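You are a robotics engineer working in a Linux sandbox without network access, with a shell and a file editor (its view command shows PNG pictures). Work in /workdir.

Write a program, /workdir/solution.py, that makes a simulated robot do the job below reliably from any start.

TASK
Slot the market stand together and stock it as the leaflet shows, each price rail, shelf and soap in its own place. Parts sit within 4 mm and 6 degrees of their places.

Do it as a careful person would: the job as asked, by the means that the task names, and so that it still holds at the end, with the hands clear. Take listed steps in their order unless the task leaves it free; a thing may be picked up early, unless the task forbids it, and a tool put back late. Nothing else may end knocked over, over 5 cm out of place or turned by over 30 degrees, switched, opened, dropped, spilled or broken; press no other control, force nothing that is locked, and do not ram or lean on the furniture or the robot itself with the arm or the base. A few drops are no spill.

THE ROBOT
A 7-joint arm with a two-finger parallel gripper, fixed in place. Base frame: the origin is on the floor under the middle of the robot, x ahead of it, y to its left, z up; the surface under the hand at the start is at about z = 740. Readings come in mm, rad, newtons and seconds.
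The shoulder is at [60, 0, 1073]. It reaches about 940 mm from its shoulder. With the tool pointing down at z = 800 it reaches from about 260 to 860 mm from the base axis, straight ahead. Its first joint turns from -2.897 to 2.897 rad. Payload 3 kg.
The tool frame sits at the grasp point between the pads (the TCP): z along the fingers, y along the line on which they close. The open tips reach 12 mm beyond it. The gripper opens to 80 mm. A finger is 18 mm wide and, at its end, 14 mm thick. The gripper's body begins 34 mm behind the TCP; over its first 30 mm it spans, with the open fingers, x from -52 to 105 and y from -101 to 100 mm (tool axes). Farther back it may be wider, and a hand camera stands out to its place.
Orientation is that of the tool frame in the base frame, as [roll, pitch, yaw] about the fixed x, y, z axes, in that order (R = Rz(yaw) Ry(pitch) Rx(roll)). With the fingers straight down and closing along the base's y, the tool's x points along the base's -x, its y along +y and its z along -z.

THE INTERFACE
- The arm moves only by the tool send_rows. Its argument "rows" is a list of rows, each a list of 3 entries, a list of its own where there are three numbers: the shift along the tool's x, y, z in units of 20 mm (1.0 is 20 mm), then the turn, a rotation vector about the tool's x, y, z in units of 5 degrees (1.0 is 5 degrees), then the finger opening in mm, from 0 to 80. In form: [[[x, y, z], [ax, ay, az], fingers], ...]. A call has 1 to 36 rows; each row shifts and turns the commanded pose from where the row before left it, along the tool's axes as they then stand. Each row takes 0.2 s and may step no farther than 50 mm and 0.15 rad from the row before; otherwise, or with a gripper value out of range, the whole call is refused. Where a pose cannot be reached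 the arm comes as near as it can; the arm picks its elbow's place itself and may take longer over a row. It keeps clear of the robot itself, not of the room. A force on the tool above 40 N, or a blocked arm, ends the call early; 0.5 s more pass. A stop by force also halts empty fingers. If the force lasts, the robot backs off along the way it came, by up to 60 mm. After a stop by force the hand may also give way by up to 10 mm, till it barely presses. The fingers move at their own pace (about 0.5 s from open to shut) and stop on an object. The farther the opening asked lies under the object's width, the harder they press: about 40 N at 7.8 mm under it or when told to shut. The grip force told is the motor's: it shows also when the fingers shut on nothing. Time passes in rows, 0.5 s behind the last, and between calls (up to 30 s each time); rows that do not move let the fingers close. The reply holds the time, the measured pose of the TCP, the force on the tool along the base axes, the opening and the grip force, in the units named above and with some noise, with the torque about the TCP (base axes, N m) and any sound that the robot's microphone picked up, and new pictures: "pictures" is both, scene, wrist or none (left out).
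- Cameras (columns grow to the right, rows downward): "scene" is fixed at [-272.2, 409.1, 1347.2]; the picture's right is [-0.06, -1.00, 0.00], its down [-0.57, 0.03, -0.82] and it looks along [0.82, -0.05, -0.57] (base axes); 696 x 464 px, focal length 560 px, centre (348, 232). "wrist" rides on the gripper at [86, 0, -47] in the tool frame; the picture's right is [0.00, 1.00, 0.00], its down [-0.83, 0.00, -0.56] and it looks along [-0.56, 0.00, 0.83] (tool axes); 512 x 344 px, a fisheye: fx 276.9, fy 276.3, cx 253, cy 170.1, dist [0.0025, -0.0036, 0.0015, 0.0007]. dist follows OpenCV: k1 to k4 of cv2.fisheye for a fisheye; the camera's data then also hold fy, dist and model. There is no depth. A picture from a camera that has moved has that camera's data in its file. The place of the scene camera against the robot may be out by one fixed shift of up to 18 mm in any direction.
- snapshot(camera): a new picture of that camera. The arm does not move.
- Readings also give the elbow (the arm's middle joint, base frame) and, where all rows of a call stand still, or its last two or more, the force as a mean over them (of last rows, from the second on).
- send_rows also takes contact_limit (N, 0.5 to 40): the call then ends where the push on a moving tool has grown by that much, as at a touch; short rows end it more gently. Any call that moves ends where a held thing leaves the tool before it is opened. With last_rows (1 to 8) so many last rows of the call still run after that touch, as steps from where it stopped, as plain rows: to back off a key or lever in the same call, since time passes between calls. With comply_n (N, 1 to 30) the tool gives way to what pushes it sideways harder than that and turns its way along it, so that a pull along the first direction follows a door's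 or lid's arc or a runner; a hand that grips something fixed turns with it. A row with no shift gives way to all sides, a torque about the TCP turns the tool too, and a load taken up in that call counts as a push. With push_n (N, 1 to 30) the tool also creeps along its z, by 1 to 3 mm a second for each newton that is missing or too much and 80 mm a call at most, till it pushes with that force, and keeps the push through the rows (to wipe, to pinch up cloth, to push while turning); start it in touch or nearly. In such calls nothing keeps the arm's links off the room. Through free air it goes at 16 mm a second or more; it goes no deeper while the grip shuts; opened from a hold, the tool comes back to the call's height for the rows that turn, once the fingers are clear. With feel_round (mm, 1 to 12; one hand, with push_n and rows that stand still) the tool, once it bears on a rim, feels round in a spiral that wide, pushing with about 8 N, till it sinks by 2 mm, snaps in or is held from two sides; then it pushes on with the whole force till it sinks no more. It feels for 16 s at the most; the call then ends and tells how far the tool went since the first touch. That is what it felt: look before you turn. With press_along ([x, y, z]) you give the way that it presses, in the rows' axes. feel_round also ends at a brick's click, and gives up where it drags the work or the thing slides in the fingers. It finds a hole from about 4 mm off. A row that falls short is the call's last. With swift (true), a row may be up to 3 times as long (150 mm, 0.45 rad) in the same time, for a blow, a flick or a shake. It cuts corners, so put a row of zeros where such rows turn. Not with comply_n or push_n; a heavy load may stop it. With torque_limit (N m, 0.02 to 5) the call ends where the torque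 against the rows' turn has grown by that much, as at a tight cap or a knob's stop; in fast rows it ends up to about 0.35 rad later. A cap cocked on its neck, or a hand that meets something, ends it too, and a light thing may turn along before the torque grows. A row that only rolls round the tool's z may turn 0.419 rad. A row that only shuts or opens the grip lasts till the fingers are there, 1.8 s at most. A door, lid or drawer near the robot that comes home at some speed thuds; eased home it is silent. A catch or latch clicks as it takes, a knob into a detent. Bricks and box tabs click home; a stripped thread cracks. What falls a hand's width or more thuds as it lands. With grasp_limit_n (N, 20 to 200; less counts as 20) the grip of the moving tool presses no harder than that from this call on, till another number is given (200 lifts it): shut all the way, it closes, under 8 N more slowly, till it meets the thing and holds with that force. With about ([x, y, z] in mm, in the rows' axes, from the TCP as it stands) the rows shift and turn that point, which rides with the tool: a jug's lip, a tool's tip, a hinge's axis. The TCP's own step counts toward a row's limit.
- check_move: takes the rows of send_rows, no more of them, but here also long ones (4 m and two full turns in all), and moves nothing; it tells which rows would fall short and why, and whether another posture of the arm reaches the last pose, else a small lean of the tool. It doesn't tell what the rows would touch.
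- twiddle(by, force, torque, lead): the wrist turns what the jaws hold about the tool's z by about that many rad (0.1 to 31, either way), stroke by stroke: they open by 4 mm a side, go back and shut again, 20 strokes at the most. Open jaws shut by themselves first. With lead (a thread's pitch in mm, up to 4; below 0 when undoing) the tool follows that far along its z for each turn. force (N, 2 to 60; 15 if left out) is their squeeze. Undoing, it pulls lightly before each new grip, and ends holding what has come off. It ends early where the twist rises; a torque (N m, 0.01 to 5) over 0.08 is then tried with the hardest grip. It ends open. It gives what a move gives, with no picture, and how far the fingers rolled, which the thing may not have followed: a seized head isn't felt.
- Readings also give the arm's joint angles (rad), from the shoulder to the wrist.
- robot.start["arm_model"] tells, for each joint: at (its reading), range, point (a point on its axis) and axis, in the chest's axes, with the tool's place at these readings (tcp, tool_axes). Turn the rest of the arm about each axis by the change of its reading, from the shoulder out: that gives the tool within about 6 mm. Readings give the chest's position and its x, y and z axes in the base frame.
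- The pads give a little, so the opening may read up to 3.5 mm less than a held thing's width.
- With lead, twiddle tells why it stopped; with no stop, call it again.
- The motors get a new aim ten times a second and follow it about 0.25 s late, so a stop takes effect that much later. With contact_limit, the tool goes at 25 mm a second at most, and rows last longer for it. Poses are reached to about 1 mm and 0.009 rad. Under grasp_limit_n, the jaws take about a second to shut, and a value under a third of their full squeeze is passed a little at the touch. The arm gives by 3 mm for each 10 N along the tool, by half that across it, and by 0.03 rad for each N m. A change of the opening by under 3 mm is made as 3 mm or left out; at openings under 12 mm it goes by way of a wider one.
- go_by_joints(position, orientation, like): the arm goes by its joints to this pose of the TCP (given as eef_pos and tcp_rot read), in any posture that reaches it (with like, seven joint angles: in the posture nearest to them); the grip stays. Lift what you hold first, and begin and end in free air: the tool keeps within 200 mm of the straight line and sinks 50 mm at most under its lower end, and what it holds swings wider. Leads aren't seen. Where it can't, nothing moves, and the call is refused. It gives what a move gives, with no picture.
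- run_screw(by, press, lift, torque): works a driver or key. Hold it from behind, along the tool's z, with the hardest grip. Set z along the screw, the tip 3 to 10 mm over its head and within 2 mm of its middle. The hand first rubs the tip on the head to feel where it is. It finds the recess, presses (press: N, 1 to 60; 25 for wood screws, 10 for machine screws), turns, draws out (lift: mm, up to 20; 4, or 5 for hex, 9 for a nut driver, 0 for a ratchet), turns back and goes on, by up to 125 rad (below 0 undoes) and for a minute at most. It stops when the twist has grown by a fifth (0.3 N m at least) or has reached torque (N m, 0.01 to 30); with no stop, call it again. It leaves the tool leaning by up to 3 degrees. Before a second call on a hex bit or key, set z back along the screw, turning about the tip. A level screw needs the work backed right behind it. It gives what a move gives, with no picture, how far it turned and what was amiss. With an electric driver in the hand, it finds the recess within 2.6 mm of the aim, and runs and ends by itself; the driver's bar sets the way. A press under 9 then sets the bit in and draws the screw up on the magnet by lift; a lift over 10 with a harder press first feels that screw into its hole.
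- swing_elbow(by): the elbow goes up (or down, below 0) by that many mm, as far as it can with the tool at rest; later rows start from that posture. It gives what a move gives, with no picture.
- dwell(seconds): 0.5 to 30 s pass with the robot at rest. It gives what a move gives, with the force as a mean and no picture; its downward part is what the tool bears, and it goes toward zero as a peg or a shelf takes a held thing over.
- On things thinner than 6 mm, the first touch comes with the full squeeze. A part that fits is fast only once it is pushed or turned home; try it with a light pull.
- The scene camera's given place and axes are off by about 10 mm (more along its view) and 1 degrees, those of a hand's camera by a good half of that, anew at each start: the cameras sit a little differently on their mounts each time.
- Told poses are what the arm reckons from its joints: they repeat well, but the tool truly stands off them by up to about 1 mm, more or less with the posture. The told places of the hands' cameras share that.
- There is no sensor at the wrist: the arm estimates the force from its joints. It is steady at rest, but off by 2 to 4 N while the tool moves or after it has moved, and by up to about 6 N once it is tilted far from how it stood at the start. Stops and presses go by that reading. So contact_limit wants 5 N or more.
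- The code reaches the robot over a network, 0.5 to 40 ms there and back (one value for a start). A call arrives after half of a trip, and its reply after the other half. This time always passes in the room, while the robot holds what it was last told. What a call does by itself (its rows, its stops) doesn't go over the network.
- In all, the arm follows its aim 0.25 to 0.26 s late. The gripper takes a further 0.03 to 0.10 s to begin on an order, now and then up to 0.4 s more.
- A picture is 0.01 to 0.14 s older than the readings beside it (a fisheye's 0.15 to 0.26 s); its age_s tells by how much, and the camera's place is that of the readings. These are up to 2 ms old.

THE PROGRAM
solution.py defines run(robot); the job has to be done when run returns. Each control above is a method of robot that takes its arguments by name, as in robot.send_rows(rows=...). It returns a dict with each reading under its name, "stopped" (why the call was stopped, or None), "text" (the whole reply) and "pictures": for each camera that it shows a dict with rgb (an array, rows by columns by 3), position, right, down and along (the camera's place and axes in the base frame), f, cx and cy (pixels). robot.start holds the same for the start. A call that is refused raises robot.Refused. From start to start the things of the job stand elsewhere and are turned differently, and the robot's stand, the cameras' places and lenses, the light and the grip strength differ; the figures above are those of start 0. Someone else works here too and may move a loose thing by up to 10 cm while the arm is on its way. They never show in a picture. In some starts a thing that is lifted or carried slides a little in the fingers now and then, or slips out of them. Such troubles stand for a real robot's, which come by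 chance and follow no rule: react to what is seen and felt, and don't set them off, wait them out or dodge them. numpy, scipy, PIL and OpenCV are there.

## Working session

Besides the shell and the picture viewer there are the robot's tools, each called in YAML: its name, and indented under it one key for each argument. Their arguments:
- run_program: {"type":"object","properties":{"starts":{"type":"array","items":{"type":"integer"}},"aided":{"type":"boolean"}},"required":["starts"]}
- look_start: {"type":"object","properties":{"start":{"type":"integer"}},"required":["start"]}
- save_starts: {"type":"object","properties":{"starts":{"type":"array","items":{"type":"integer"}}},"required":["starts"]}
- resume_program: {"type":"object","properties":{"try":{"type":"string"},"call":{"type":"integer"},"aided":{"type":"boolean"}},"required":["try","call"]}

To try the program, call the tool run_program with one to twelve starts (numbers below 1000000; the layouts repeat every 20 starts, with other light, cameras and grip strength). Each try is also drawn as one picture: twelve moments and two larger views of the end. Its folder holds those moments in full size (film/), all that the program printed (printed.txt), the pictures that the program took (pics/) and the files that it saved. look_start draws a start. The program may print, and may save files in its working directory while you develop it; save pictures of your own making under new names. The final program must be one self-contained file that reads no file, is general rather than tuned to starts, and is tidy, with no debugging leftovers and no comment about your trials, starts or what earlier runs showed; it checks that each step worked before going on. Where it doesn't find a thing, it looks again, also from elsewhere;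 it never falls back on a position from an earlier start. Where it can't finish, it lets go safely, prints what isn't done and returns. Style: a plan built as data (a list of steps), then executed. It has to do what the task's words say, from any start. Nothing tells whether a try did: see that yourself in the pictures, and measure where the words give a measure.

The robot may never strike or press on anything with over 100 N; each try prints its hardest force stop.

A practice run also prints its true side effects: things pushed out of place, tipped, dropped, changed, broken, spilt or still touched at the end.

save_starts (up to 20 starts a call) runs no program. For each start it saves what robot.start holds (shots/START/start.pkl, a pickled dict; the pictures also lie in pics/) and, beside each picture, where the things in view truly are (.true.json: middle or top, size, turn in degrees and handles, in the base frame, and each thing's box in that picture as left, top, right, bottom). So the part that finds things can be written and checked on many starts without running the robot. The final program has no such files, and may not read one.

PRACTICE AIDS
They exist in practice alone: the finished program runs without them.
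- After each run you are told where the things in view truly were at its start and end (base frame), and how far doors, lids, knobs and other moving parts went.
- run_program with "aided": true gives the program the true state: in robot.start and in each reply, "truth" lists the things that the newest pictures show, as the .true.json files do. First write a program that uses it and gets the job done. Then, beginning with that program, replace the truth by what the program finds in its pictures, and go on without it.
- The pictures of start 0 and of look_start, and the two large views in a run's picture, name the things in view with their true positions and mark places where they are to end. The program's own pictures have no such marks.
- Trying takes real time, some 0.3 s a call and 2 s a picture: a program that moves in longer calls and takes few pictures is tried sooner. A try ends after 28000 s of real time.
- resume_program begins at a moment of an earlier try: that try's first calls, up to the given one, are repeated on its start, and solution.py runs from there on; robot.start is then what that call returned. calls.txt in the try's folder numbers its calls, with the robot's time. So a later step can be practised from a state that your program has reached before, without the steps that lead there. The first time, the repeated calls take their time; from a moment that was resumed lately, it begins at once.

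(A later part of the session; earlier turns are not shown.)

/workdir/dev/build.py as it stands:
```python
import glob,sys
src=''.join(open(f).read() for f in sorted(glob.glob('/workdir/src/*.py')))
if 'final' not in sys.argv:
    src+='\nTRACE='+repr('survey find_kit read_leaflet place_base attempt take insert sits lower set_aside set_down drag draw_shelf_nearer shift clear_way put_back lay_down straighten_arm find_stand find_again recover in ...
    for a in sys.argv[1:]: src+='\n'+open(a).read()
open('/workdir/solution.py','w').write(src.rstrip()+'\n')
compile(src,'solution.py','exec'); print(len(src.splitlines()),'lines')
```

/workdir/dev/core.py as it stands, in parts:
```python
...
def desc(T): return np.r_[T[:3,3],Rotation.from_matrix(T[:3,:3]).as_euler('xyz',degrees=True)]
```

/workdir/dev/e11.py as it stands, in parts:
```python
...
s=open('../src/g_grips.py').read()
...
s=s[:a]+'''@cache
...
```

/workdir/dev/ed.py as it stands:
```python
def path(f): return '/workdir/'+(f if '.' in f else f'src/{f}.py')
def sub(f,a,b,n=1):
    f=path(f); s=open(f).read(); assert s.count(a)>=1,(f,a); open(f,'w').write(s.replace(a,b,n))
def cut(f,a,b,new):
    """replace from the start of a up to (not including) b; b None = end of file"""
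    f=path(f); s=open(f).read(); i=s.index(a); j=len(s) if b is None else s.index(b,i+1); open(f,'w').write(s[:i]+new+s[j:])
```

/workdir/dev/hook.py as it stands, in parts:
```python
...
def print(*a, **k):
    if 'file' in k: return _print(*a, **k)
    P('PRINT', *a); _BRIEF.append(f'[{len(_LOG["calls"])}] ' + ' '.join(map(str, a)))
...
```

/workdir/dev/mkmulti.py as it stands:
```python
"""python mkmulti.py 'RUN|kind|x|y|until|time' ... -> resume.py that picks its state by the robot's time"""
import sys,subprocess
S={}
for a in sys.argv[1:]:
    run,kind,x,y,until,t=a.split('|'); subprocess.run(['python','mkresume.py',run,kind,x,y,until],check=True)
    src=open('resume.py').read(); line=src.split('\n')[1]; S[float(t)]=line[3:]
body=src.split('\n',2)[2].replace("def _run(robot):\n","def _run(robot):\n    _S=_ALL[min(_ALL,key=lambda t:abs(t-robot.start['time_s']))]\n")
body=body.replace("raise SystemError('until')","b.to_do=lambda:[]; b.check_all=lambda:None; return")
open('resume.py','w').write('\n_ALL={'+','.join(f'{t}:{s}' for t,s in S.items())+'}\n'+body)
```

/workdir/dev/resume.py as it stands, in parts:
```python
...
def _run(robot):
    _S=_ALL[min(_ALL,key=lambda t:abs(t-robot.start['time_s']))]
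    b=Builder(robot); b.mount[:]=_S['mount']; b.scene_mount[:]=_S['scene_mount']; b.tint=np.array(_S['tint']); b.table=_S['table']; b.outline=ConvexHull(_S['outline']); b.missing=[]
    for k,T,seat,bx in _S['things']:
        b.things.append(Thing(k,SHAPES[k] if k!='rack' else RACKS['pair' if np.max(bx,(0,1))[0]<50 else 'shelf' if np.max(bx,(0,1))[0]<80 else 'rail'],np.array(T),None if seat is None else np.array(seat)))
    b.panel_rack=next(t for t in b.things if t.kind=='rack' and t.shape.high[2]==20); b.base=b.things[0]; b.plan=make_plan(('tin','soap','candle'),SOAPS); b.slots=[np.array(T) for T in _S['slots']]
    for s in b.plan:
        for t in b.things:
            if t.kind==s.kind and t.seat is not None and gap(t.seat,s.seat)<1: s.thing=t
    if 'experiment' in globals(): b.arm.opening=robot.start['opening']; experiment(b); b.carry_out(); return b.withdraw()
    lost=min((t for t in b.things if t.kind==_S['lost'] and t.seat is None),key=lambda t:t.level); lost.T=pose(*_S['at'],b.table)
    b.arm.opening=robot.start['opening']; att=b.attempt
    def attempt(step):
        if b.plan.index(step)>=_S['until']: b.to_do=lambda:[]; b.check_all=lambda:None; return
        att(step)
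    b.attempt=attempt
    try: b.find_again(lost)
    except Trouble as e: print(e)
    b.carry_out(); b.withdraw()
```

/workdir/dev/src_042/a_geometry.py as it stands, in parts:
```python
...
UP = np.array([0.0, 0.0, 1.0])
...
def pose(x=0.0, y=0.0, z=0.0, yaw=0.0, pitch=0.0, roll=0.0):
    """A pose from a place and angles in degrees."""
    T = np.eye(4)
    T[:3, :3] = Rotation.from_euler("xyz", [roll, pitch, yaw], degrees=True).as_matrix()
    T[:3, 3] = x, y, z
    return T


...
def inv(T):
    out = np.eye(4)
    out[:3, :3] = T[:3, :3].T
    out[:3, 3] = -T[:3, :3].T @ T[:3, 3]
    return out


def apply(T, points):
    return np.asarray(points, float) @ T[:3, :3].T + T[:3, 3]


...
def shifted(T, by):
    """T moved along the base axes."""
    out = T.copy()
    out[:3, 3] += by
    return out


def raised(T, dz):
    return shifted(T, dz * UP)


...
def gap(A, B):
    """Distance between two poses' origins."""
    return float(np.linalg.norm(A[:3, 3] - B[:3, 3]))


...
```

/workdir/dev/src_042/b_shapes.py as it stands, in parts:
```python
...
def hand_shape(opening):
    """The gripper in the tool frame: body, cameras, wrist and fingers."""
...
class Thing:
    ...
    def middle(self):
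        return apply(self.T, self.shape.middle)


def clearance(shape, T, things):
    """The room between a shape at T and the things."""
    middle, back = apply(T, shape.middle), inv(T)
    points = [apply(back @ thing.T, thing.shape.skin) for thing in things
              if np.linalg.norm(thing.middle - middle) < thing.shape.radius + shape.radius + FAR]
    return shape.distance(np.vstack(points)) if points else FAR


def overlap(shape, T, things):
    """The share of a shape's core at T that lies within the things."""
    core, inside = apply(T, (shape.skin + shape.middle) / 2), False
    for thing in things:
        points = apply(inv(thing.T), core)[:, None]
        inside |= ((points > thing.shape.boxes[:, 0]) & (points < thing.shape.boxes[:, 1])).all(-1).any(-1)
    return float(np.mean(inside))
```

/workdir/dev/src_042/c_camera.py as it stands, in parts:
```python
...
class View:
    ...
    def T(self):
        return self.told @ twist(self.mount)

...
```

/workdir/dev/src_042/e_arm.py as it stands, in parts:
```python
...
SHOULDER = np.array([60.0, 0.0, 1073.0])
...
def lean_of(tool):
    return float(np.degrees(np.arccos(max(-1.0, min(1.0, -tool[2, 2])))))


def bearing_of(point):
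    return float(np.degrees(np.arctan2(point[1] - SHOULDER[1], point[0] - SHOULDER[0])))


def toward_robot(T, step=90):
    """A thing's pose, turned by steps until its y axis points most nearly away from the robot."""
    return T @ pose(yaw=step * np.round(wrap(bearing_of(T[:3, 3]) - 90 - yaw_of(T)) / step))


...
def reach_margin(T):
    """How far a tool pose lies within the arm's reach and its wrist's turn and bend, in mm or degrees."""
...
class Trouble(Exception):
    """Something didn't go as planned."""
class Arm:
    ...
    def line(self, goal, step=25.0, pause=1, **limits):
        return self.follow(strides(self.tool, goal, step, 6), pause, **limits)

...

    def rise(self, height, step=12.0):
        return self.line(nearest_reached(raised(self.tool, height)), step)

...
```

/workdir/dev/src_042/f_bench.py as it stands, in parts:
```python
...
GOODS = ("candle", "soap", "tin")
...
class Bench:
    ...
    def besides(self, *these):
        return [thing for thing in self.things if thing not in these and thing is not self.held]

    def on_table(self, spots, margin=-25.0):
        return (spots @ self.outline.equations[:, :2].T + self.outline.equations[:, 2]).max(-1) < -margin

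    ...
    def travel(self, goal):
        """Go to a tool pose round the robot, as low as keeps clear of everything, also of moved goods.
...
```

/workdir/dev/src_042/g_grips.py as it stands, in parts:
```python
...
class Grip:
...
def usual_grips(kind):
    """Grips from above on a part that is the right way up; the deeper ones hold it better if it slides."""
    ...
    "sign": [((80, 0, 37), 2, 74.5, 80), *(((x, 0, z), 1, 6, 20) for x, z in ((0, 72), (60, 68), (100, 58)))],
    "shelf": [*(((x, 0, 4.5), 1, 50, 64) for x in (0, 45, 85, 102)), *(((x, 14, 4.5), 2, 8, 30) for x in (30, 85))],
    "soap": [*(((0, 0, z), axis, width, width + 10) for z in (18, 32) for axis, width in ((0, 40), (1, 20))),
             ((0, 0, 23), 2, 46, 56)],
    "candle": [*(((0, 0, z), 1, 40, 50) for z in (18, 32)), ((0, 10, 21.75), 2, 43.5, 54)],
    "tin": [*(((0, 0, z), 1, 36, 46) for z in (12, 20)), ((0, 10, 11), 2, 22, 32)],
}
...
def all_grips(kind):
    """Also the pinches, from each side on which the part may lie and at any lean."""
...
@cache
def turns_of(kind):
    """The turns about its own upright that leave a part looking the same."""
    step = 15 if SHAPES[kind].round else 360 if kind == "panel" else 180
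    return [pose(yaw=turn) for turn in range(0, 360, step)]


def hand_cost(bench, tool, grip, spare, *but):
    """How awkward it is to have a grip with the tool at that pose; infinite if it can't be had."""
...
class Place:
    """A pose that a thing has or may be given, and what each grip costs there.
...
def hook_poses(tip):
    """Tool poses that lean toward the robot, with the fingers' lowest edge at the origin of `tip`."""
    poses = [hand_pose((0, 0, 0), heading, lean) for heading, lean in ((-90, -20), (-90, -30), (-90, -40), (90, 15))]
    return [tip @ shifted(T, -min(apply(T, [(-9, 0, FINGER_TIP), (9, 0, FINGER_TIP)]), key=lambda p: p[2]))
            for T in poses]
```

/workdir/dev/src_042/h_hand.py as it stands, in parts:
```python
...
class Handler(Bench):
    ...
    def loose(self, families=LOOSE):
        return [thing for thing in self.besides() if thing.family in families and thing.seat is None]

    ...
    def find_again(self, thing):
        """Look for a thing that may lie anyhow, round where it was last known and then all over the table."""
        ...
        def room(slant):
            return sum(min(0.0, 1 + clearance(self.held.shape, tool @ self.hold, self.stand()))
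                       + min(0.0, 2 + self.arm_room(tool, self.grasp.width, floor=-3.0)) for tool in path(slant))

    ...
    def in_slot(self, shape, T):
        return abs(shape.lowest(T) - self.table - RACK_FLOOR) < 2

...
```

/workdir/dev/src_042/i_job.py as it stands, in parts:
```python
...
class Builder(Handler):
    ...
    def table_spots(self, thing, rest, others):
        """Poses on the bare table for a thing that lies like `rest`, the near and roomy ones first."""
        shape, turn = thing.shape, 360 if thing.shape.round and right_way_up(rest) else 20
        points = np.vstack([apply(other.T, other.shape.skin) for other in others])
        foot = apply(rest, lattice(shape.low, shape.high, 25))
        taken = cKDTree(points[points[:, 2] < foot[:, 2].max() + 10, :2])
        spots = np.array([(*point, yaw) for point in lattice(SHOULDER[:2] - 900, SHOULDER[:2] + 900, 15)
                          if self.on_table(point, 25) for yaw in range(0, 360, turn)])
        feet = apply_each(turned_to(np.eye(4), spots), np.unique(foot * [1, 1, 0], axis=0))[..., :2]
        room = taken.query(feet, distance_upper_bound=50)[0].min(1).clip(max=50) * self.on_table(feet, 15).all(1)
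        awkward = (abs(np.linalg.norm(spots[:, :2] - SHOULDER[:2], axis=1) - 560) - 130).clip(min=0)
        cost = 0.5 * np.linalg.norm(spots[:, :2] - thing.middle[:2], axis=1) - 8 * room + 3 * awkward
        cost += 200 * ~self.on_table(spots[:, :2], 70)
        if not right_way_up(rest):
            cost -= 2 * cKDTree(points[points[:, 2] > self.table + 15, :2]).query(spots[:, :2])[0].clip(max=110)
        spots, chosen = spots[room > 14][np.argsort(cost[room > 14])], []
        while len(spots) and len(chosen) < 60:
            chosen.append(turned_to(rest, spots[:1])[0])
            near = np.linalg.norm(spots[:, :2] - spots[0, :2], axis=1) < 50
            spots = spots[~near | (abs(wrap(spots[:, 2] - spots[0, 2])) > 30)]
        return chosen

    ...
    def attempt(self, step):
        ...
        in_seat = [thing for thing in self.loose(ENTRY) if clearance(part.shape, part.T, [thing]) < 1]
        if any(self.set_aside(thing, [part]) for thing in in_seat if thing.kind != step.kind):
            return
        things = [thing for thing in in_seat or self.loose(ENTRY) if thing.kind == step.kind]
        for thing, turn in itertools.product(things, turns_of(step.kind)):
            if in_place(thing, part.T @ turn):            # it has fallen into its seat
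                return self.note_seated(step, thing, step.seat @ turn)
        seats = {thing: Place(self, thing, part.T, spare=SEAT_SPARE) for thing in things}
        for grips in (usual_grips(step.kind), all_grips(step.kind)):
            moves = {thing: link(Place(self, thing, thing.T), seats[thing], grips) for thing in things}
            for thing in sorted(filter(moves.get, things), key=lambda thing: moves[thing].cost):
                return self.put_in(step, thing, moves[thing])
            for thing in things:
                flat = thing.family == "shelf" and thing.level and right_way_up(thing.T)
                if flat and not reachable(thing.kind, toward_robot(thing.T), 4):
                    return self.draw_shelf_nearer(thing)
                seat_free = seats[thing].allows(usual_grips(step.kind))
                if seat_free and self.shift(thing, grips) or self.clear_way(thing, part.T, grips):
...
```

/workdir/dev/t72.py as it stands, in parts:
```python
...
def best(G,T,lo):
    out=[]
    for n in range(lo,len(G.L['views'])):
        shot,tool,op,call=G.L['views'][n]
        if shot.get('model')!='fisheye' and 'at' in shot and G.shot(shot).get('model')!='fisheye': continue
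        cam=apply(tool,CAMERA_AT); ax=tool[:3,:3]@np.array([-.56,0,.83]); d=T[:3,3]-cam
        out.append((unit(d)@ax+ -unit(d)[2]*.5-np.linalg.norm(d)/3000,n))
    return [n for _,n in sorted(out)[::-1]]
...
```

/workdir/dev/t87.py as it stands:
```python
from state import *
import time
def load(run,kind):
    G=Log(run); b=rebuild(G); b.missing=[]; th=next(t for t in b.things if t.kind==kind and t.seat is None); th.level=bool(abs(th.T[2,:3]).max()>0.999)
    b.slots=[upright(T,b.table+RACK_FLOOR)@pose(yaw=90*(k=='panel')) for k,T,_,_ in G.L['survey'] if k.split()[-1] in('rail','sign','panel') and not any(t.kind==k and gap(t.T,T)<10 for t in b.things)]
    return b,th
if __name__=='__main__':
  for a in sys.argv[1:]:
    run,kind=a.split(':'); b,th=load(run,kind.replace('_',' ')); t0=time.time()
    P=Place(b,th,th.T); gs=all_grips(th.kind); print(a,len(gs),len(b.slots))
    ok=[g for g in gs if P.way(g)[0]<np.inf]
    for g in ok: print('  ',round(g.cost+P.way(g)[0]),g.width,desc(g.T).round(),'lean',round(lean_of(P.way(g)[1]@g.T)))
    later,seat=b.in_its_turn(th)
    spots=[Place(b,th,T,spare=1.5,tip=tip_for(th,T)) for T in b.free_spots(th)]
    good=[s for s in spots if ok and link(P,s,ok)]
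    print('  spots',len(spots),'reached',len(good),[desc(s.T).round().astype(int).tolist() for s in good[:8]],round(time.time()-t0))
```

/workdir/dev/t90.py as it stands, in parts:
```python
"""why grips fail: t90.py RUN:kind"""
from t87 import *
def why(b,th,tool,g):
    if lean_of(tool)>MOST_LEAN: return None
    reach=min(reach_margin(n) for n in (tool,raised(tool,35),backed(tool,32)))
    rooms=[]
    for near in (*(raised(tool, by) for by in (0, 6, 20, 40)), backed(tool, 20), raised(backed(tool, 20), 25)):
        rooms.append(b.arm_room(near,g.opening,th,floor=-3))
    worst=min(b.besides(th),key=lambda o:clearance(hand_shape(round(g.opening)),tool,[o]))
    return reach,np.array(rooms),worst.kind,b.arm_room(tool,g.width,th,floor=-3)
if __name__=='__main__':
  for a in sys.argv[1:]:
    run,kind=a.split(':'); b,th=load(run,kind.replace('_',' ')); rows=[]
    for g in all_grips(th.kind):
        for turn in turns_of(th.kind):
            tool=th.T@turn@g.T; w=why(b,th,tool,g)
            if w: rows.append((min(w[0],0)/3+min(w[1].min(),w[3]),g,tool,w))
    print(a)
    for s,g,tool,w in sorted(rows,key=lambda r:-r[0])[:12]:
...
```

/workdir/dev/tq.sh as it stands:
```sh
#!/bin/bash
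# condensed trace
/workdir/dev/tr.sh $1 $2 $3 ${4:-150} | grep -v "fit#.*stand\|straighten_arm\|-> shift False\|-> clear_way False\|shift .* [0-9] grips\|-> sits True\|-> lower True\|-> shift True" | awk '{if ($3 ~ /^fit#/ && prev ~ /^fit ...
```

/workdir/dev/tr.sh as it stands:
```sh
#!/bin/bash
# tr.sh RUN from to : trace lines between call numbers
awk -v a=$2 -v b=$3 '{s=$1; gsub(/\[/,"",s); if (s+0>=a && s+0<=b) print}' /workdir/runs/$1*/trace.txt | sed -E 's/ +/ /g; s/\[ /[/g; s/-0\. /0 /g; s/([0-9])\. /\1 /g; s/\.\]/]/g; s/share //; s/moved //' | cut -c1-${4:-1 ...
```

```bash
cd /workdir/dev; cat > e43.py <<'E'
from ed import *
sub('e_arm','''    def rise(self, height, step=12.0):''','''    def rub(self, goal):
        """Go to a pose while pressing down on what the fingers touch."""
        self.line(goal, 3.0, 0, push_n=10, press_along=(-UP @ self.tool[:3, :3]).tolist())

    def rise(self, height, step=12.0):''')
sub('g_grips','''*(((x, 0, 4.5), 1, 50, 64) for x in (0, 45, 85, 102)), *(((x, 14, 4.5), 2, 8, 30) for x in (30, 85))],''',
 '''*(((x, 0, 4.5), 1, 50, 64) for x in (0, 45, 85, 102)), *(((x, 14, 4.5), 2, 8, 30) for x in (30, 85))],''')
sub('g_grips','''    "candle": [*(((0, 0, z), 1, 40, 50) for z in (18, 32)),''','''    "candle": [*(((0, 0, z), 1, 40, 50) for z in (6, 18, 32)),''')
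sub('g_grips','''    "tin": [*(((0, 0, z), 1, 36, 46) for z in (12, 20)),''','''    "tin": [*(((0, 0, z), 1, 36, 46) for z in (0, 12, 20)),''')
sub('g_grips','''@cache
def turns_of(kind):''','''@cache
def tight_grips(kind):
    """Also those grips with the fingers barely open."""
    return all_grips(kind) + [replace(grip, opening=grip.width + 5, cost=grip.cost + 5) for grip in all_grips(kind)
                              if grip.opening > grip.width + 8]


@cache
def turns_of(kind):''')
sub('i_job','''        for grips in (usual_grips(step.kind), all_grips(step.kind)):
''','''        for grips in (choice(step.kind) for choice in (usual_grips, all_grips, tight_grips)):
''')
sub('i_job','''        for thing in things:
            self.find_again(thing)
        raise Trouble(f"the {step.kind} can't be reached"''','''        for thing in things:
            if thing in self.close_views and not self.in_slot(thing.shape, thing.T):
                self.slide(thing)
            self.find_again(thing)
        raise Trouble(f"the {step.kind} can't be reached"''')
open('../src/h_hand.py','a').write('''    def slide(self, thing):
        """Press the shut fingers on a thing that can't be gripped, and slide it to where it has more room."""
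        shape, shut = thing.shape, Grip(np.eye(4), 0, 0, least=1.0)

        def cramp(way):
            poses = [shifted(thing.T, share * way) for share in (0.3, 0.6, 1)]
            rooms = np.array([clearance(shape, T, [other]) for other in self.besides(thing) for T in poses])
            firm = np.repeat([other.family not in GOODS for other in self.besides(thing)], 3)
            spot = (thing.middle + way)[:2]
            remote = max(0.0, abs(np.linalg.norm(spot - SHOULDER[:2]) - 560) - 130)
            return 3 * remote - rooms @ (0.2 + firm * (1 + 10 * (rooms < 0))) + 1000 * ~self.on_table(spot, 40)

        def touching(tool):
            while clearance(hand_shape(0), tool, [thing]) < 0:
                tool = raised(tool, 1.5)
            return tool

        places = [apply(thing.T, shape.middle + (x, 0, 0)) for x in (0, 30, -30, 60, -60) if abs(x) < shape.high[0]]
        tools = [touching(tool) for place in places for turn in (-90, -45, -135, 0, -180)
                 for tool in hook_poses(pose(*place, bearing_of(place) + turn))]
        for way in sorted((apply(pose(yaw=yaw), (35, 0, 0)) for yaw in range(0, 360, 15)), key=cramp)[:6]:
            cost, tool = min(((sum(hand_cost(self, T, shut, 0, thing) for T in (tool, shifted(tool, way)))
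                               + np.linalg.norm(tool[:3, 3] - thing.middle) / 5, tool) for tool in tools),
                             key=lambda choice: choice[0])
            if cost < np.inf:
                self.aim, self.close_views = tool, {}
                self.travel(raised(tool, 25))
                self.arm.grip(0)
                self.arm.feel(raised(tool, -8), 2.0, 6.0)
                self.arm.rub(shifted(self.arm.tool, way))
                self.arm.rise(35)
                thing.T = shifted(thing.T, way)
                return

''')
E
python e43.py; cd ..; tail -n 42 src/h_hand.py | head -n 8; python dev/build.py; cd dev; cat > t91.py <<'E'
"""dry slide"""
from t87 import *
for a in sys.argv[1:]:
    run,kind=a.split(':'); b,th=load(run,kind.replace('_',' ')); t0=time.time(); T0=th.T.copy()
    class A:
        tool=np.eye(4)
        def grip(s,*a): pass
        def feel(s,g,*a): s.tool=raised(g,8)
        def rub(s,g): print('  rub',desc(s.tool).round(),'lean',round(lean_of(s.tool)),'by',(g-s.tool)[:3,3].round(),'in base',(inv(b.base.T)[:3,:3]@(g-s.tool)[:3,3]).round(),'on thing',desc(inv(T0)@s.tool).round())
        def rise(s,*a): pass
    b.arm=A(); b.travel=lambda g:None
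    print(a,desc(T0).round()); b.slide(th); print('  ',round(time.time()-t0,1),'s')
    P=Place(b,th,T0); t0=time.time(); ok=[g for g in tight_grips(th.kind) if P.way(g)[0]<np.inf]; print('   tight ok',len(ok),'of',len(tight_grips(th.kind)),round(time.time()-t0,1),'s')
E
python t91.py 039_start1010:tin_shelf 039_start1025:tin_shelf 039_start1032:tin 025_start94:soap_shelf 039_start1077:sign 039_start1037:sign
```

```text
        self.travel(raised(goal, 25))
        self.arm.settle(raised(goal, 18))
        if not self.arm.feel(goal, 1.0, 6.0):
            self.arm.rise(1.2)
        self.arm.feel(shifted(self.arm.tool, pull), 3.0, 25.0)
        self.arm.line(shifted(self.arm.tool, 3 * tip[:3, 1] + 35 * UP), 8.0)


2491 lines
039_start1010:tin_shelf [707. -15. 822. -45.   0.  87.]
  rub [704. -14. 855. 180. -40. -46.] lean 40 by [-35.   0.   0.] in base [  2. -35.   0.] on thing [   1.  -21.   26.  151.   -4. -122.]
   1.5 s
   tight ok 2 of 400 0.5 s
039_start1025:tin_shelf [343. 452. 758.  46.   0. -45.]
  rub [344. 448. 794. 180. -20. -32.] lean 20 by [-25. -25.   0.] in base [  1. -35.   0.] on thing [  4.  24.  26. 135.  -5.  23.]
   1.2 s
   tight ok 0 of 400 0.1 s
039_start1032:tin [ 575.  171.  762. -180.   -0.   13.]
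  rub [573. 176. 777. 180.  15. -72.] lean 15 by [25. 25.  0.] in base [ 1. 35.  0.] on thing [ -1.  -6. -15.  -0. -15.  85.]
   0.2 s
   tight ok 0 of 684 8.3 s
025_start94:soap_shelf [497. 763. 750. 180.  -0. 137.]
   0.9 s
   tight ok 0 of 398 0.3 s
039_start1077:sign [ 573.  289.  756.   87.   -5. -102.]
  rub [531. 302. 776. 180.  15. -58.] lean 15 by [-30.  18.   0.] in base [-5. 35.  0.] on thing [ -2.  19.  44.  79.  44. -24.]
   1.4 s
   tight ok 9 of 158 0.2 s
039_start1037:sign [ 514.  326.  755.   88.   -6. -112.]
  rub [ 478.  346.  774. -180.   15.  -96.] lean 15 by [34.  9.  0.] in base [ 28. -21.   0.] on thing [ -4.  17.  42.  88.  17. -21.]
   1.1 s
   tight ok 7 of 158 0.1 s
```

```bash
cd /workdir/dev; python - <<'E'
from t87 import *
b,th=load('039_start1032','tin')
B=inv(b.base.T)
print([ (o.kind,desc(B@o.T).round()[[0,1,5]].tolist()) for o in b.besides(th) if o.kind=='rack'])
for yaw in range(0,360,30):
    way=apply(pose(yaw=yaw),(35,0,0)); T=shifted(th.T,way)
    print(yaw,(B[:3,:3]@way).round(),[(o.kind,round(clearance(th.shape,T,[o]))) for o in b.besides(th) if clearance(th.shape,T,[o])<30], b.on_table((th.middle+way)[:2],40))
b,th=load('025_start94','soap shelf'); print(desc(th.T).round(), np.linalg.norm(th.middle[:2]-SHOULDER[:2]))
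for x in (0,60,-60,100,-100):
    p=apply(th.T,th.shape.middle+(x,0,0)); print(x,round(np.linalg.norm(p[:2]-SHOULDER[:2])),[round(reach_margin(raised(t,5))) for t in hook_poses(pose(*p,bearing_of(p)-90))])
E
```

```text
[('rack', [236.0, -28.0, 0.0]), ('rack', [275.0, -171.0, 179.0]), ('rack', [274.0, -237.0, -1.0]), ('rack', [275.0, -204.0, -1.0]), ('rack', [-293.0, -143.0, -1.0]), ('rack', [-290.0, 17.0, 178.0]), ('rack', [-291.0, -64.0, -2.0]), ('rack', [271.0, -268.0, -0.0])]
0 [26. 24.  0.] [('rack', -10)] True
30 [10. 33.  0.] [('rack', -7)] True
60 [-8. 34.  0.] [('base', 19), ('rack', 11), ('tin rail', 29)] True
90 [-24.  26.   0.] [('base', 3), ('rack', 27), ('panel', 27), ('tin rail', 16)] True
120 [-33.  10.   0.] [('base', 0), ('panel', 24), ('rack', 28), ('tin rail', 19)] True
150 [-34.  -8.   0.] [('base', 16), ('rack', 14)] True
180 [-26. -24.   0.] [('rack', -2), ('rack', 24)] True
210 [-10. -33.   0.] [('rack', 26), ('rack', -10), ('rack', 12)] True
240 [  8. -34.   0.] [('rack', 15), ('rack', -10), ('rack', 12)] True
270 [ 24. -26.   0.] [('rack', 4), ('rack', -10), ('rack', 20)] True
300 [ 33. -10.   0.] [('rack', -10), ('rack', 2)] True
330 [34.  8.  0.] [('rack', -6), ('rack', 21)] True
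[497. 763. 750. 180.  -0. 137.] 879.3143407043983
0 879 [-29, -7, 7, -43]
60 895 [-44, -22, -8, -58]
-60 868 [-18, 4, 17, -31]
100 907 [-56, -34, -20, -70]
-100 862 [-12, 9, 17, -26]
```

```bash
cd /workdir/dev; python - <<'E'
from ed import *
sub('h_hand','''            poses = [shifted(thing.T, share * way) for share in (0.3, 0.6, 1)]
            rooms = np.array([clearance(shape, T, [other]) for other in self.besides(thing) for T in poses])
            firm = np.repeat([other.family not in GOODS for other in self.besides(thing)], 3)
            spot = (thing.middle + way)[:2]
            remote = max(0.0, abs(np.linalg.norm(spot - SHOULDER[:2]) - 560) - 130)
            return 3 * remote - rooms @ (0.2 + firm * (1 + 10 * (rooms < 0))) + 1000 * ~self.on_table(spot, 40)
''','''            poses = [shifted(thing.T, share * way) for share in (0.3, 0.6, 1, 1.5)]
            rooms = np.array([clearance(shape, T, firm) for T in poses])
            spot = (thing.middle + way)[:2]
            return (-rooms.sum() - 10 * rooms[:3].clip(max=0).sum() - clearance(shape, poses[2], self.loose(GOODS)) / 3
                    + 3 * remoteness(spot) + 1000 * ~self.on_table(spot, 40))
''')
sub('h_hand','''        shape, shut = thing.shape, Grip(np.eye(4), 0, 0, least=1.0)
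''','''        shape, shut = thing.shape, Grip(np.eye(4), 0, 0, least=1.0)
        firm = [other for other in self.besides(thing) if other not in self.loose(GOODS)]
''')
sub('h_hand','''self.loose(GOODS)) / 3
''','''goods) / 3
''')
sub('h_hand','''        firm = [other for other in self.besides(thing) if other not in self.loose(GOODS)]
''','''        goods = [other for other in self.loose(GOODS) if other is not thing]
        firm = self.besides(thing, *goods)
''')
sub('i_job','''        awkward = (abs(np.linalg.norm(spots[:, :2] - SHOULDER[:2], axis=1) - 560) - 130).clip(min=0)
        cost = 0.5 * np.linalg.norm(spots[:, :2] - thing.middle[:2], axis=1) - 8 * room + 3 * awkward
''','''        cost = 0.5 * np.linalg.norm(spots[:, :2] - thing.middle[:2], axis=1) - 8 * room + 3 * remoteness(spots[:, :2])
''')
sub('e_arm','''def toward_robot(T, step=90):''','''def remoteness(spots):
    """How far spots on the table lie outside the ring in which the hand works best."""
    return (abs(np.linalg.norm(spots - SHOULDER[:2], axis=-1) - 560) - 130).clip(min=0)


def toward_robot(T, step=90):''')
E
python build.py >/dev/null 2>&1 || (cd ..; python dev/build.py); python t91.py 039_start1010:tin_shelf 039_start1025:tin_shelf 039_start1032:tin 025_start94:soap_shelf 2>&1 | grep -v tight; python - <<'E'
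from t90 import *
b,th=load('025_start94','soap shelf'); shut=Grip(np.eye(4),0,0,least=1.0)
print([(o.kind,desc(inv(th.T)@o.T).round()[[0,1,2,5]].tolist()) for o in b.besides(th) if gap(o.T,th.T)<220])
for x in (0,-60,-100):
    p=apply(th.T,th.shape.middle+(x,0,0))
    for t in hook_poses(pose(*p,bearing_of(p)-90))[1:3]:
        print(x,why(b,th,raised(t,5),shut))
E
```

```text
039_start1010:tin_shelf [707. -15. 822. -45.   0.  87.]
  rub [704. -14. 855. 180. -40. -46.] lean 40 by [-35.   0.   0.] in base [  2. -35.   0.] on thing [   1.  -21.   26.  151.   -4. -122.]
   1.4 s
039_start1025:tin_shelf [343. 452. 758.  46.   0. -45.]
  rub [344. 448. 794. 180. -20. -32.] lean 20 by [-25. -25.   0.] in base [  1. -35.   0.] on thing [  4.  24.  26. 135.  -5.  23.]
   1.1 s
039_start1032:tin [ 575.  171.  762. -180.   -0.   13.]
  rub [573. 176. 777. 180.  15. -72.] lean 15 by [-30.  18.   0.] in base [-34.  -8.   0.] on thing [ -1.  -6. -15.  -0. -15.  85.]
   0.3 s
025_start94:soap_shelf [497. 763. 750. 180.  -0. 137.]
   0.9 s
[('rack', [40.0, -60.0, 9.0, -174.0]), ('rack', [47.0, -140.0, 9.0, 6.0])]
0 (-7.189080295410122, array([ 1.8 ,  5.13, 11.29, 16.5 , 13.17, 20.85]), 'leaflet', 1.8006606971128711)
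0 (6.598297403326114, array([-6.52, -6.52, -6.52,  1.93, -6.52, -3.51]), 'leaflet', -6.522595803769747)
-60 (4.030098281716164, array([-23.35, -21.58, -11.35,  -5.54, -17.39,  -7.66]), 'panel', -23.350330780494232)
-60 (17.0, array([-33.05, -31.77, -23.35, -23.35, -23.35, -14.28]), 'panel', -33.05015008460987)
-100 (9.334892112285047, array([-38.65, -36.15, -34.37, -26.34, -36.95, -33.84]), 'panel', -38.645329468456)
-100 (17.0, array([-43.14, -43.89, -41.48, -41.48, -41.48, -41.48]), 'panel', -43.13510123489448)
```

```bash
cd /workdir; for s in 1010 1025 1032; do tail -n 2 runs/039_start$s/calls.txt | cut -c1-100; done
```

```text
550 1030.3 s send_rows
551 1034.2 s send_rows
483 1003.0 s send_rows
484 1007.1 s send_rows
1239 2206.6 s send_rows
1240 2210.5 s send_rows
```

```bash
cd /workdir/dev; python mkmulti.py '039_start1010|tin shelf|707|-15|6|1034.2' '039_start1025|tin shelf|343|452|6|1007.1' '039_start1032|tin|575|171|99|2210.5' >/dev/null; cd ..; python dev/build.py dev/resume.py
```

```text
2518 lines
```

resume_program:
  try: "039_start1025"
  call: 484

```text
start 1025: the program ran to its end; ended at 1008 s after 21 calls; force stops 0; side effects: none; picture: runs/040_start1025/film.png
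truly, at the start (base frame, mm): stand base middle [533.0, 413.0, 750.0], turned -46.0 degrees; stepped side panel middle [705.0, 282.0, 839.0], turned -47.0 degrees; stepped side panel middle [740.0, 244.0, 839.0], turned -47.0 degrees; price rail middle [611.0, 79.0, 761.0], turned -53.0 degrees; price rail middle [638.0, 99.0, 761.0], turned -53.0 degrees; price rail middle [585.0, 59.0, 761.0], turned -53.0 degrees; arched sign middle [664.0, 119.0, 784.0], turned -53.0 degrees; tin shelf middle [335.0, 615.0, 758.0], turned -44.0 degrees; soap shelf middle [390.0, 673.0, 758.0], turned -44.0 degrees; candle shelf middle [280.0, 557.0, 758.0], turned -44.0 degrees; balm tin middle [140.0, 558.0, 751.0], turned -47.0 degrees; guest soap middle [182.0, 525.0, 763.0], turned 138.0 degrees; balm tin middle [187.0, 424.0, 751.0], turned -25.0 degrees; guest soap middle [294.0, 453.0, 763.0], turned 163.0 degrees; balm tin middle [138.0, 473.0, 751.0], turned -26.0 degrees; guest soap middle [268.0, 360.0, 763.0], turned 3.0 degrees
truly, at the end (base frame, mm): stand base middle [532.0, 412.0, 750.0], turned -46.0 degrees; stepped side panel middle [598.0, 342.0, 841.0], turned -46.0 degrees; stepped side panel middle [466.0, 481.0, 840.0], turned -46.0 degrees; price rail middle [473.0, 356.0, 779.0], turned -46.0 degrees; price rail middle [511.0, 392.0, 819.0], turned -47.0 degrees; price rail middle [549.0, 428.0, 859.0], turned -46.0 degrees; arched sign middle [793.0, 115.0, 743.0], turned -93.0 degrees; tin shelf middle [340.0, 450.0, 761.0], turned -45.0 degrees; soap shelf middle [390.0, 673.0, 758.0], turned -44.0 degrees; candle shelf middle [280.0, 557.0, 758.0], turned -43.0 degrees; balm tin middle [140.0, 558.0, 751.0], turned -47.0 degrees; guest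 soap middle [182.0, 525.0, 763.0], turned 138.0 degrees; balm tin middle [187.0, 424.0, 751.0], turned -25.0 degrees; guest soap middle [289.0, 450.0, 763.0], turned 155.0 degrees; balm tin middle [138.0, 473.0, 751.0], turned -26.0 degrees; guest soap middle [268.0, 360.0, 763.0], turned 3.0 degrees
[0] a move was refused: 80.1 is not a number from 0 to 80
[0] tin shelf: a move was refused: 80.1 is not a number from 0 to 80
[0] tin shelf: a move was refused: 80.1 is not a number from 0 to 80
[0] tin shelf: a move was refused: 80.1 is not a number from 0 to 80
[0] tin shelf: a move was refused: 80.1 is not a number from 0 to 80
[0] tin shelf: a move was refused: 80.1 is not a number from 0 to 80
Traceback (most recent call last):
  File "solution.py", line 2490, in run
    try: _run(_Proxy(robot))
         ~~~~^^^^^^^^^^^^^^^
  File "solution.py", line 2518, in _run
    b.carry_out(); b.withdraw()
    ~~~~~~~~~~~^^
  File "solution.py", line 2353, in carry_out
    raise Trouble(f"the {st
done 5/17 calls 0 pics 0 real 1s cpu 1s mem 95
```

```bash
cd /workdir/dev; sed -i "s/b.arm.opening=robot.start\['opening'\]/b.arm.opening=min(80,robot.start['opening'])/g" mkresume.py resume.py; cd ..; python dev/build.py dev/resume.py
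```

```text
2518 lines
```

resume_program:
  try: "039_start1025"
  call: 484

```text
start 1025: the program ran to its end; ended at 1192 s after 87 calls; force stops 0; side effects: none; picture: runs/041_start1025/film.png
truly, at the start (base frame, mm): stand base middle [533.0, 413.0, 750.0], turned -46.0 degrees; stepped side panel middle [705.0, 282.0, 839.0], turned -47.0 degrees; stepped side panel middle [740.0, 244.0, 839.0], turned -47.0 degrees; price rail middle [611.0, 79.0, 761.0], turned -53.0 degrees; price rail middle [638.0, 99.0, 761.0], turned -53.0 degrees; price rail middle [585.0, 59.0, 761.0], turned -53.0 degrees; arched sign middle [664.0, 119.0, 784.0], turned -53.0 degrees; tin shelf middle [335.0, 615.0, 758.0], turned -44.0 degrees; soap shelf middle [390.0, 673.0, 758.0], turned -44.0 degrees; candle shelf middle [280.0, 557.0, 758.0], turned -44.0 degrees; balm tin middle [140.0, 558.0, 751.0], turned -47.0 degrees; guest soap middle [182.0, 525.0, 763.0], turned 138.0 degrees; balm tin middle [187.0, 424.0, 751.0], turned -25.0 degrees; guest soap middle [294.0, 453.0, 763.0], turned 163.0 degrees; balm tin middle [138.0, 473.0, 751.0], turned -26.0 degrees; guest soap middle [268.0, 360.0, 763.0], turned 3.0 degrees
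truly, at the end (base frame, mm): stand base middle [532.0, 412.0, 750.0], turned -46.0 degrees; stepped side panel middle [598.0, 342.0, 840.0], turned -46.0 degrees; stepped side panel middle [466.0, 481.0, 840.0], turned -46.0 degrees; price rail middle [473.0, 356.0, 779.0], turned -46.0 degrees; price rail middle [511.0, 392.0, 819.0], turned -46.0 degrees; price rail middle [549.0, 428.0, 859.0], turned -46.0 degrees; arched sign middle [793.0, 115.0, 743.0], turned -93.0 degrees; tin shelf middle [485.0, 366.0, 801.0], turned -46.0 degrees; soap shelf middle [390.0, 673.0, 758.0], turned -44.0 degrees; candle shelf middle [281.0, 558.0, 758.0], turned -44.0 degrees; balm tin middle [140.0, 558.0, 751.0], turned -47.0 degrees; guest soap middle [182.0, 525.0, 763.0], turned 138.0 degrees; balm tin middle [187.0, 424.0, 751.0], turned -25.0 degrees; guest soap middle [275.0, 434.0, 763.0], turned 136.0 degrees; balm tin middle [138.0, 473.0, 751.0], turned -26.0 degrees; guest soap middle [268.0, 360.0, 763.0], turned 3.0 degrees
[44] tin shelf: the tin shelf can't be reached
done 6/17 calls 87 pics 19 real 190s cpu 56s mem 223
```

resume_program:
  try: "039_start1010"
  call: 551

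```text
start 1010: the program ran to its end; ended at 1266 s after 117 calls; force stops 0; side effects: none; picture: runs/042_start1010/film.png
truly, at the start (base frame, mm): stand base middle [765.0, -9.0, 750.0], turned -91.0 degrees; stepped side panel middle [797.0, -235.0, 839.0], turned -69.0 degrees; stepped side panel middle [815.0, -284.0, 839.0], turned -69.0 degrees; price rail middle [578.0, -292.0, 761.0], turned -94.0 degrees; price rail middle [611.0, -294.0, 761.0], turned -94.0 degrees; price rail middle [545.0, -290.0, 761.0], turned -94.0 degrees; arched sign middle [644.0, -296.0, 784.0], turned -94.0 degrees; tin shelf middle [790.0, 279.0, 758.0], turned -96.0 degrees; soap shelf middle [869.0, 270.0, 758.0], turned -96.0 degrees; candle shelf middle [710.0, 287.0, 758.0], turned -96.0 degrees; balm tin middle [556.0, 383.0, 751.0], turned 38.0 degrees; guest soap middle [524.0, 65.0, 763.0], turned -68.0 degrees; balm tin middle [613.0, 311.0, 751.0], turned -82.0 degrees; guest soap middle [595.0, 244.0, 763.0], turned -72.0 degrees; balm tin middle [535.0, 251.0, 751.0], turned 152.0 degrees; guest soap middle [576.0, 176.0, 763.0], turned 103.0 degrees
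truly, at the end (base frame, mm): stand base middle [759.0, -16.0, 750.0], turned -93.0 degrees; stepped side panel middle [764.0, 80.0, 840.0], turned -93.0 degrees; stepped side panel middle [755.0, -112.0, 840.0], turned -93.0 degrees; price rail middle [678.0, -12.0, 779.0], turned -93.0 degrees; price rail middle [730.0, -14.0, 819.0], turned -93.0 degrees; price rail middle [782.0, -17.0, 859.0], turned -93.0 degrees; arched sign middle [835.0, -249.0, 800.0], turned -159.0 degrees; tin shelf middle [694.0, -12.0, 800.0], turned 87.0 degrees; soap shelf middle [869.0, 270.0, 758.0], turned -96.0 degrees; candle shelf middle [710.0, 287.0, 758.0], turned -96.0 degrees; balm tin middle [556.0, 383.0, 751.0], turned 38.0 degrees; guest soap middle [524.0, 65.0, 763.0], turned -68.0 degrees; balm tin middle [613.0, 311.0, 751.0], turned -82.0 degrees; guest soap middle [595.0, 244.0, 763.0], turned -72.0 degrees; balm tin middle [535.0, 251.0, 751.0], turned 152.0 degrees; guest soap middle [576.0, 176.0, 763.0], turned 103.0 degrees
[28] tin shelf: the fingers met something on their way to the tin shelf
[49] tin shelf: the fingers met something on their way to the tin shelf
[72] tin shelf: the tin shelf can't be reached
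done 6/17 calls 117 pics 25 real 222s cpu 66s mem 832
```

resume_program:
  try: "039_start1032"
  call: 1240

```text
start 1032: the program ran to its end; ended at 2979 s after 343 calls; force stops 0; side effects: none; picture: runs/043_start1032/film.png
truly, at the start (base frame, mm): stand base middle [539.0, 379.0, 750.0], turned -39.0 degrees; stepped side panel middle [672.0, 213.0, 839.0], turned -43.0 degrees; stepped side panel middle [711.0, 177.0, 839.0], turned -43.0 degrees; price rail middle [578.0, 15.0, 761.0], turned -43.0 degrees; price rail middle [600.0, 39.0, 761.0], turned -43.0 degrees; price rail middle [555.0, -9.0, 761.0], turned -43.0 degrees; arched sign middle [623.0, 63.0, 784.0], turned -43.0 degrees; tin shelf middle [279.0, 527.0, 758.0], turned -44.0 degrees; soap shelf middle [335.0, 584.0, 758.0], turned -44.0 degrees; candle shelf middle [224.0, 469.0, 758.0], turned -44.0 degrees; balm tin middle [93.0, 482.0, 751.0], turned -152.0 degrees; guest soap middle [379.0, 255.0, 763.0], turned -39.0 degrees; balm tin middle [212.0, 355.0, 751.0], turned -72.0 degrees; guest soap middle [358.0, 336.0, 763.0], turned -97.0 degrees; balm tin middle [280.0, 254.0, 751.0], turned 104.0 degrees; guest soap middle [514.0, 205.0, 763.0], turned -45.0 degrees
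truly, at the end (base frame, mm): stand base middle [540.0, 375.0, 750.0], turned -44.0 degrees; stepped side panel middle [609.0, 308.0, 840.0], turned -44.0 degrees; stepped side panel middle [470.0, 441.0, 840.0], turned -44.0 degrees; price rail middle [484.0, 315.0, 779.0], turned 136.0 degrees; price rail middle [519.0, 353.0, 819.0], turned -44.0 degrees; price rail middle [555.0, 391.0, 859.0], turned 136.0 degrees; arched sign middle [593.0, 431.0, 941.0], turned -44.0 degrees; tin shelf middle [494.0, 327.0, 800.0], turned -44.0 degrees; soap shelf middle [531.0, 365.0, 840.0], turned -44.0 degrees; candle shelf middle [566.0, 403.0, 880.0], turned -44.0 degrees; balm tin middle [450.0, 368.0, 811.0], turned 123.0 degrees; guest soap middle [488.0, 406.0, 863.0], turned -44.0 degrees; balm tin middle [494.0, 326.0, 811.0], turned 147.0 degrees; guest soap middle [531.0, 365.0, 863.0], turned -44.0 degrees; balm tin middle [536.0, 286.0, 811.0], turned -24.0 degrees; guest soap middle [575.0, 324.0, 863.0], turned -44.0 degrees
[44] tin: the tin can't be reached
[63] tin: the tin didn't come up
[64] tin: it has slipped out of the fingers
[109] tin: the tin has shifted in the fingers
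[157] tin: the tin isn't where it was
[266] tin: the tin doesn't go in
done 17/17 calls 343 pics 74 real 998s cpu 388s mem 492
```

```bash
cd /workdir; python dev/build.py final; cp solution.py dev/final_e43.py; rm -rf dev/src_043; cp -r src dev/src_043; cd dev; ./tq.sh 042_start1010 18 118 140 | grep -v "fit#" | head -n 30; ./tq.sh 043_start1032 18 343 140 | grep -v "fit#\|feel free" | head -n 75
```

```text
2389 lines
[18  attempt tin shelf
[18  clear_way tin shelf [694.1 -13 796.2 0 0 -92.9] 2 grips
[18  shift tin shelf 200 grips
[18  clear_way tin shelf [694.1 -13 796.2 0 0 -92.9] 200 grips
[18  shift tin shelf 400 grips
[18  take tin shelf 35.8 grip[0 0 16 0 30 180] [707.8 -14.6 821.6 44.7 0 -93 ]->[578.2 -292.2 753.2 0 0 -93.9]
[28  feel TOUCH end-goal [-2.4 2.1 2.1] F [-0.3, 0.2, 0.1]
[28  PRINT tin shelf: the fingers met something on their way to the tin shelf
[28  recover
[29  attempt tin shelf
[29  clear_way tin shelf [694.1 -13 796.2 0 0 -92.9] 2 grips
[29  shift tin shelf 200 grips
[29  clear_way tin shelf [694.1 -13 796.2 0 0 -92.9] 200 grips
[29  shift tin shelf 400 grips
[29  take tin shelf 39.2 grip[85 0 15 0 -23 180] [707.7 -14.9 822.2 45.1 -0.2 -93 ]->[578.2 -292.2 753.2 0 0 -93.9]
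[49  feel TOUCH end-goal [-2.3 -1.6 3.3] F [-1.2, -1.5, -0.4]
[49  PRINT tin shelf: the fingers met something on their way to the tin shelf
[49  recover
[50  attempt tin shelf
[50  clear_way tin shelf [694.1 -13 796.2 0 0 -92.9] 2 grips
[50  shift tin shelf 200 grips
[50  clear_way tin shelf [694.1 -13 796.2 0 0 -92.9] 200 grips
[50  shift tin shelf 400 grips
[50  clear_way tin shelf [694.1 -13 796.2 0 0 -92.9] 400 grips
[50  find_again tin shelf
[72  PRINT tin shelf: the tin shelf can't be reached
[72  recover
[73  attempt tin shelf
[73  take tin shelf 9.6 grip[0 -21 18 0 0 180] [706.9 -15.8 820.9 -35.2 6 93.9]->[694.1 -13 796.2 0 0 -92.9]
[83  feel free end-goal [-0.1 0 0.3] F [-0.3, 0.1, -0.2]
[18  attempt tin
[18  clear_way tin [536.6 286.8 800.5 0 0 -42.7] 4 grips
[18  shift tin 344 grips
[18  clear_way tin [536.6 286.8 800.5 0 0 -42.7] 344 grips
[18  shift tin 684 grips
[18  clear_way tin [536.6 286.8 800.5 0 0 -42.7] 684 grips
[21  grip (0,) -> 0.0 32.4 F [3.9, -0.5, -1.3]
[22  feel TOUCH end-goal [-0.4 -0.1 6.8] F [1.9, -0.2, -0.6]
[24  find_again tin
[44  PRINT tin: the tin can't be reached
[44  recover
[45  attempt tin
[45  clear_way tin [536.6 286.8 800.5 0 0 -42.7] 4 grips
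[45  shift tin 344 grips
[45  take tin 25.1 grip[0 0 0 180 23 0] [547.4 187.3 762.1 180 0 42.6]->[461.7 169.9 763.3 139 70.1 87.1]
[61  grip (0, 25) -> 34.2 21.6 F [2.4, -0.1, -2.5]
[63  feel TOUCH end-goal [-0.6 0.2 -0.5] F [2.0, -2.0, -1.6]
[63  PRINT tin: the tin didn't come up
[63  recover
[64  PRINT tin: it has slipped out of the fingers
[64  recover
[67  find_again tin
[87  attempt tin
[87  clear_way tin [536.6 286.8 800.5 0 0 -42.7] 4 grips
[87  shift tin 344 grips
[87  take tin 25.9 grip[0 0 0 180 -45 0] [527 188 762.3 -180 0 -91.3]->[461.3 169.5 763.3 180 -75 -50 ]
[103  grip (0, 25) -> 34.2 21.7 F [3.9, 0.6, -2.5]
[105  set_down [461.3 169.5 763.3 180 -75 -50 ]
[109  PRINT tin: the tin has shifted in the fingers
[109  recover
[110  put_back
[110  set_down [527.1 187.9 762 -180 0 -91.8]
[118  lower [527.1 187.9 762 -180 0 -91.8] 4.0
[123  feel TOUCH end-goal [0.3 0.3 5.8] F [4.1, 0.0, -2.1]
[128  attempt tin
[128  clear_way tin [536.6 286.8 800.5 0 0 -42.7] 4 grips
[128  shift tin 344 grips
[128  take tin 28.2 grip[0 0 0 180 30 0] [527.4 188.2 762 180 0 52.6]->[468.7 160.5 763.3 180 75 -50 ]
[135  find_again tin
[157  PRINT tin: the tin isn't where it was
[157  recover
[158  attempt tin
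[158  clear_way tin [536.6 286.8 800.5 0 0 -42.7] 4 grips
[158  shift tin 344 grips
[158  take tin 29.9 grip[0 0 0 180 23 180] [526.4 187.1 762.2 -180 0 -85.1]->[461.7 169.9 763.3 -139 -70.1 -92.9]
[174  grip (0, 25) -> 34.2 25.7 F [1.8, 1.7, -2.3]
[176  set_down [461.7 169.9 763.3 -139 -70.1 -92.9]
[184  lower [461.7 169.9 763.3 -139 -70.1 -92.9] 4.0
[189  feel TOUCH end-goal [0.1 -0.1 5.3] F [0.9, 0.7, 1.1]
[194  find_again tin
[216  attempt tin
[216  clear_way tin [536.6 286.8 800.5 0 0 -42.7] 4 grips
[216  take tin 36.9 grip[0 0 20 0 -45 0] [457.1 170 758.3 45.8 87.8 -4.5]->[536.6 286.8 800.5 0 0 77.3]
[232  grip (0, 25) -> 35.0 21.1 F [4.8, 1.3, -3.2]
[234  insert tin [60 -65 60.4 0 0 120 ]
[239  feel TOUCH end-goal [0 -1.8 14.5] F [2.6, -0.6, -1.2]
[243  lower [536.2 287.4 800.6 -0.1 0 77.5] 4.0
[245  -> lower False
[246  feel TOUCH end-goal [-0.6 -0.7 16.1] F [2.4, -0.2, -2.7]
[250  lower [536.2 287.3 800.4 -0.1 0 77.5] 4.0
[252  -> lower False
[253  feel TOUCH end-goal [-1.1 0.2 12.4] F [4.7, 2.2, -0.8]
[257  lower [539.3 284.7 800.3 -0.1 0 77.6] 4.0
[259  -> lower False
[260  feel TOUCH end-goal [0.4 -0.5 12.1] F [2.7, -0.6, -1.0]
[264  lower [533.6 289.7 800.4 -0.1 0 77.6] 4.0
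[266  -> lower False
[266  PRINT tin: the tin doesn't go in
[266  recover
[267  put_back
[267  set_down [457.8 173.6 758.1 50 90 0 ]
[275  lower [457.8 173.6 758.1 50 90 0 ] 4.0
[280  feel TOUCH end-goal [0.6 0.1 5.9] F [7.0, 1.9, -2.5]
[281  ROUND [-0.8 -0.4 0.3] rot 1.1 17s
[286  attempt tin
```

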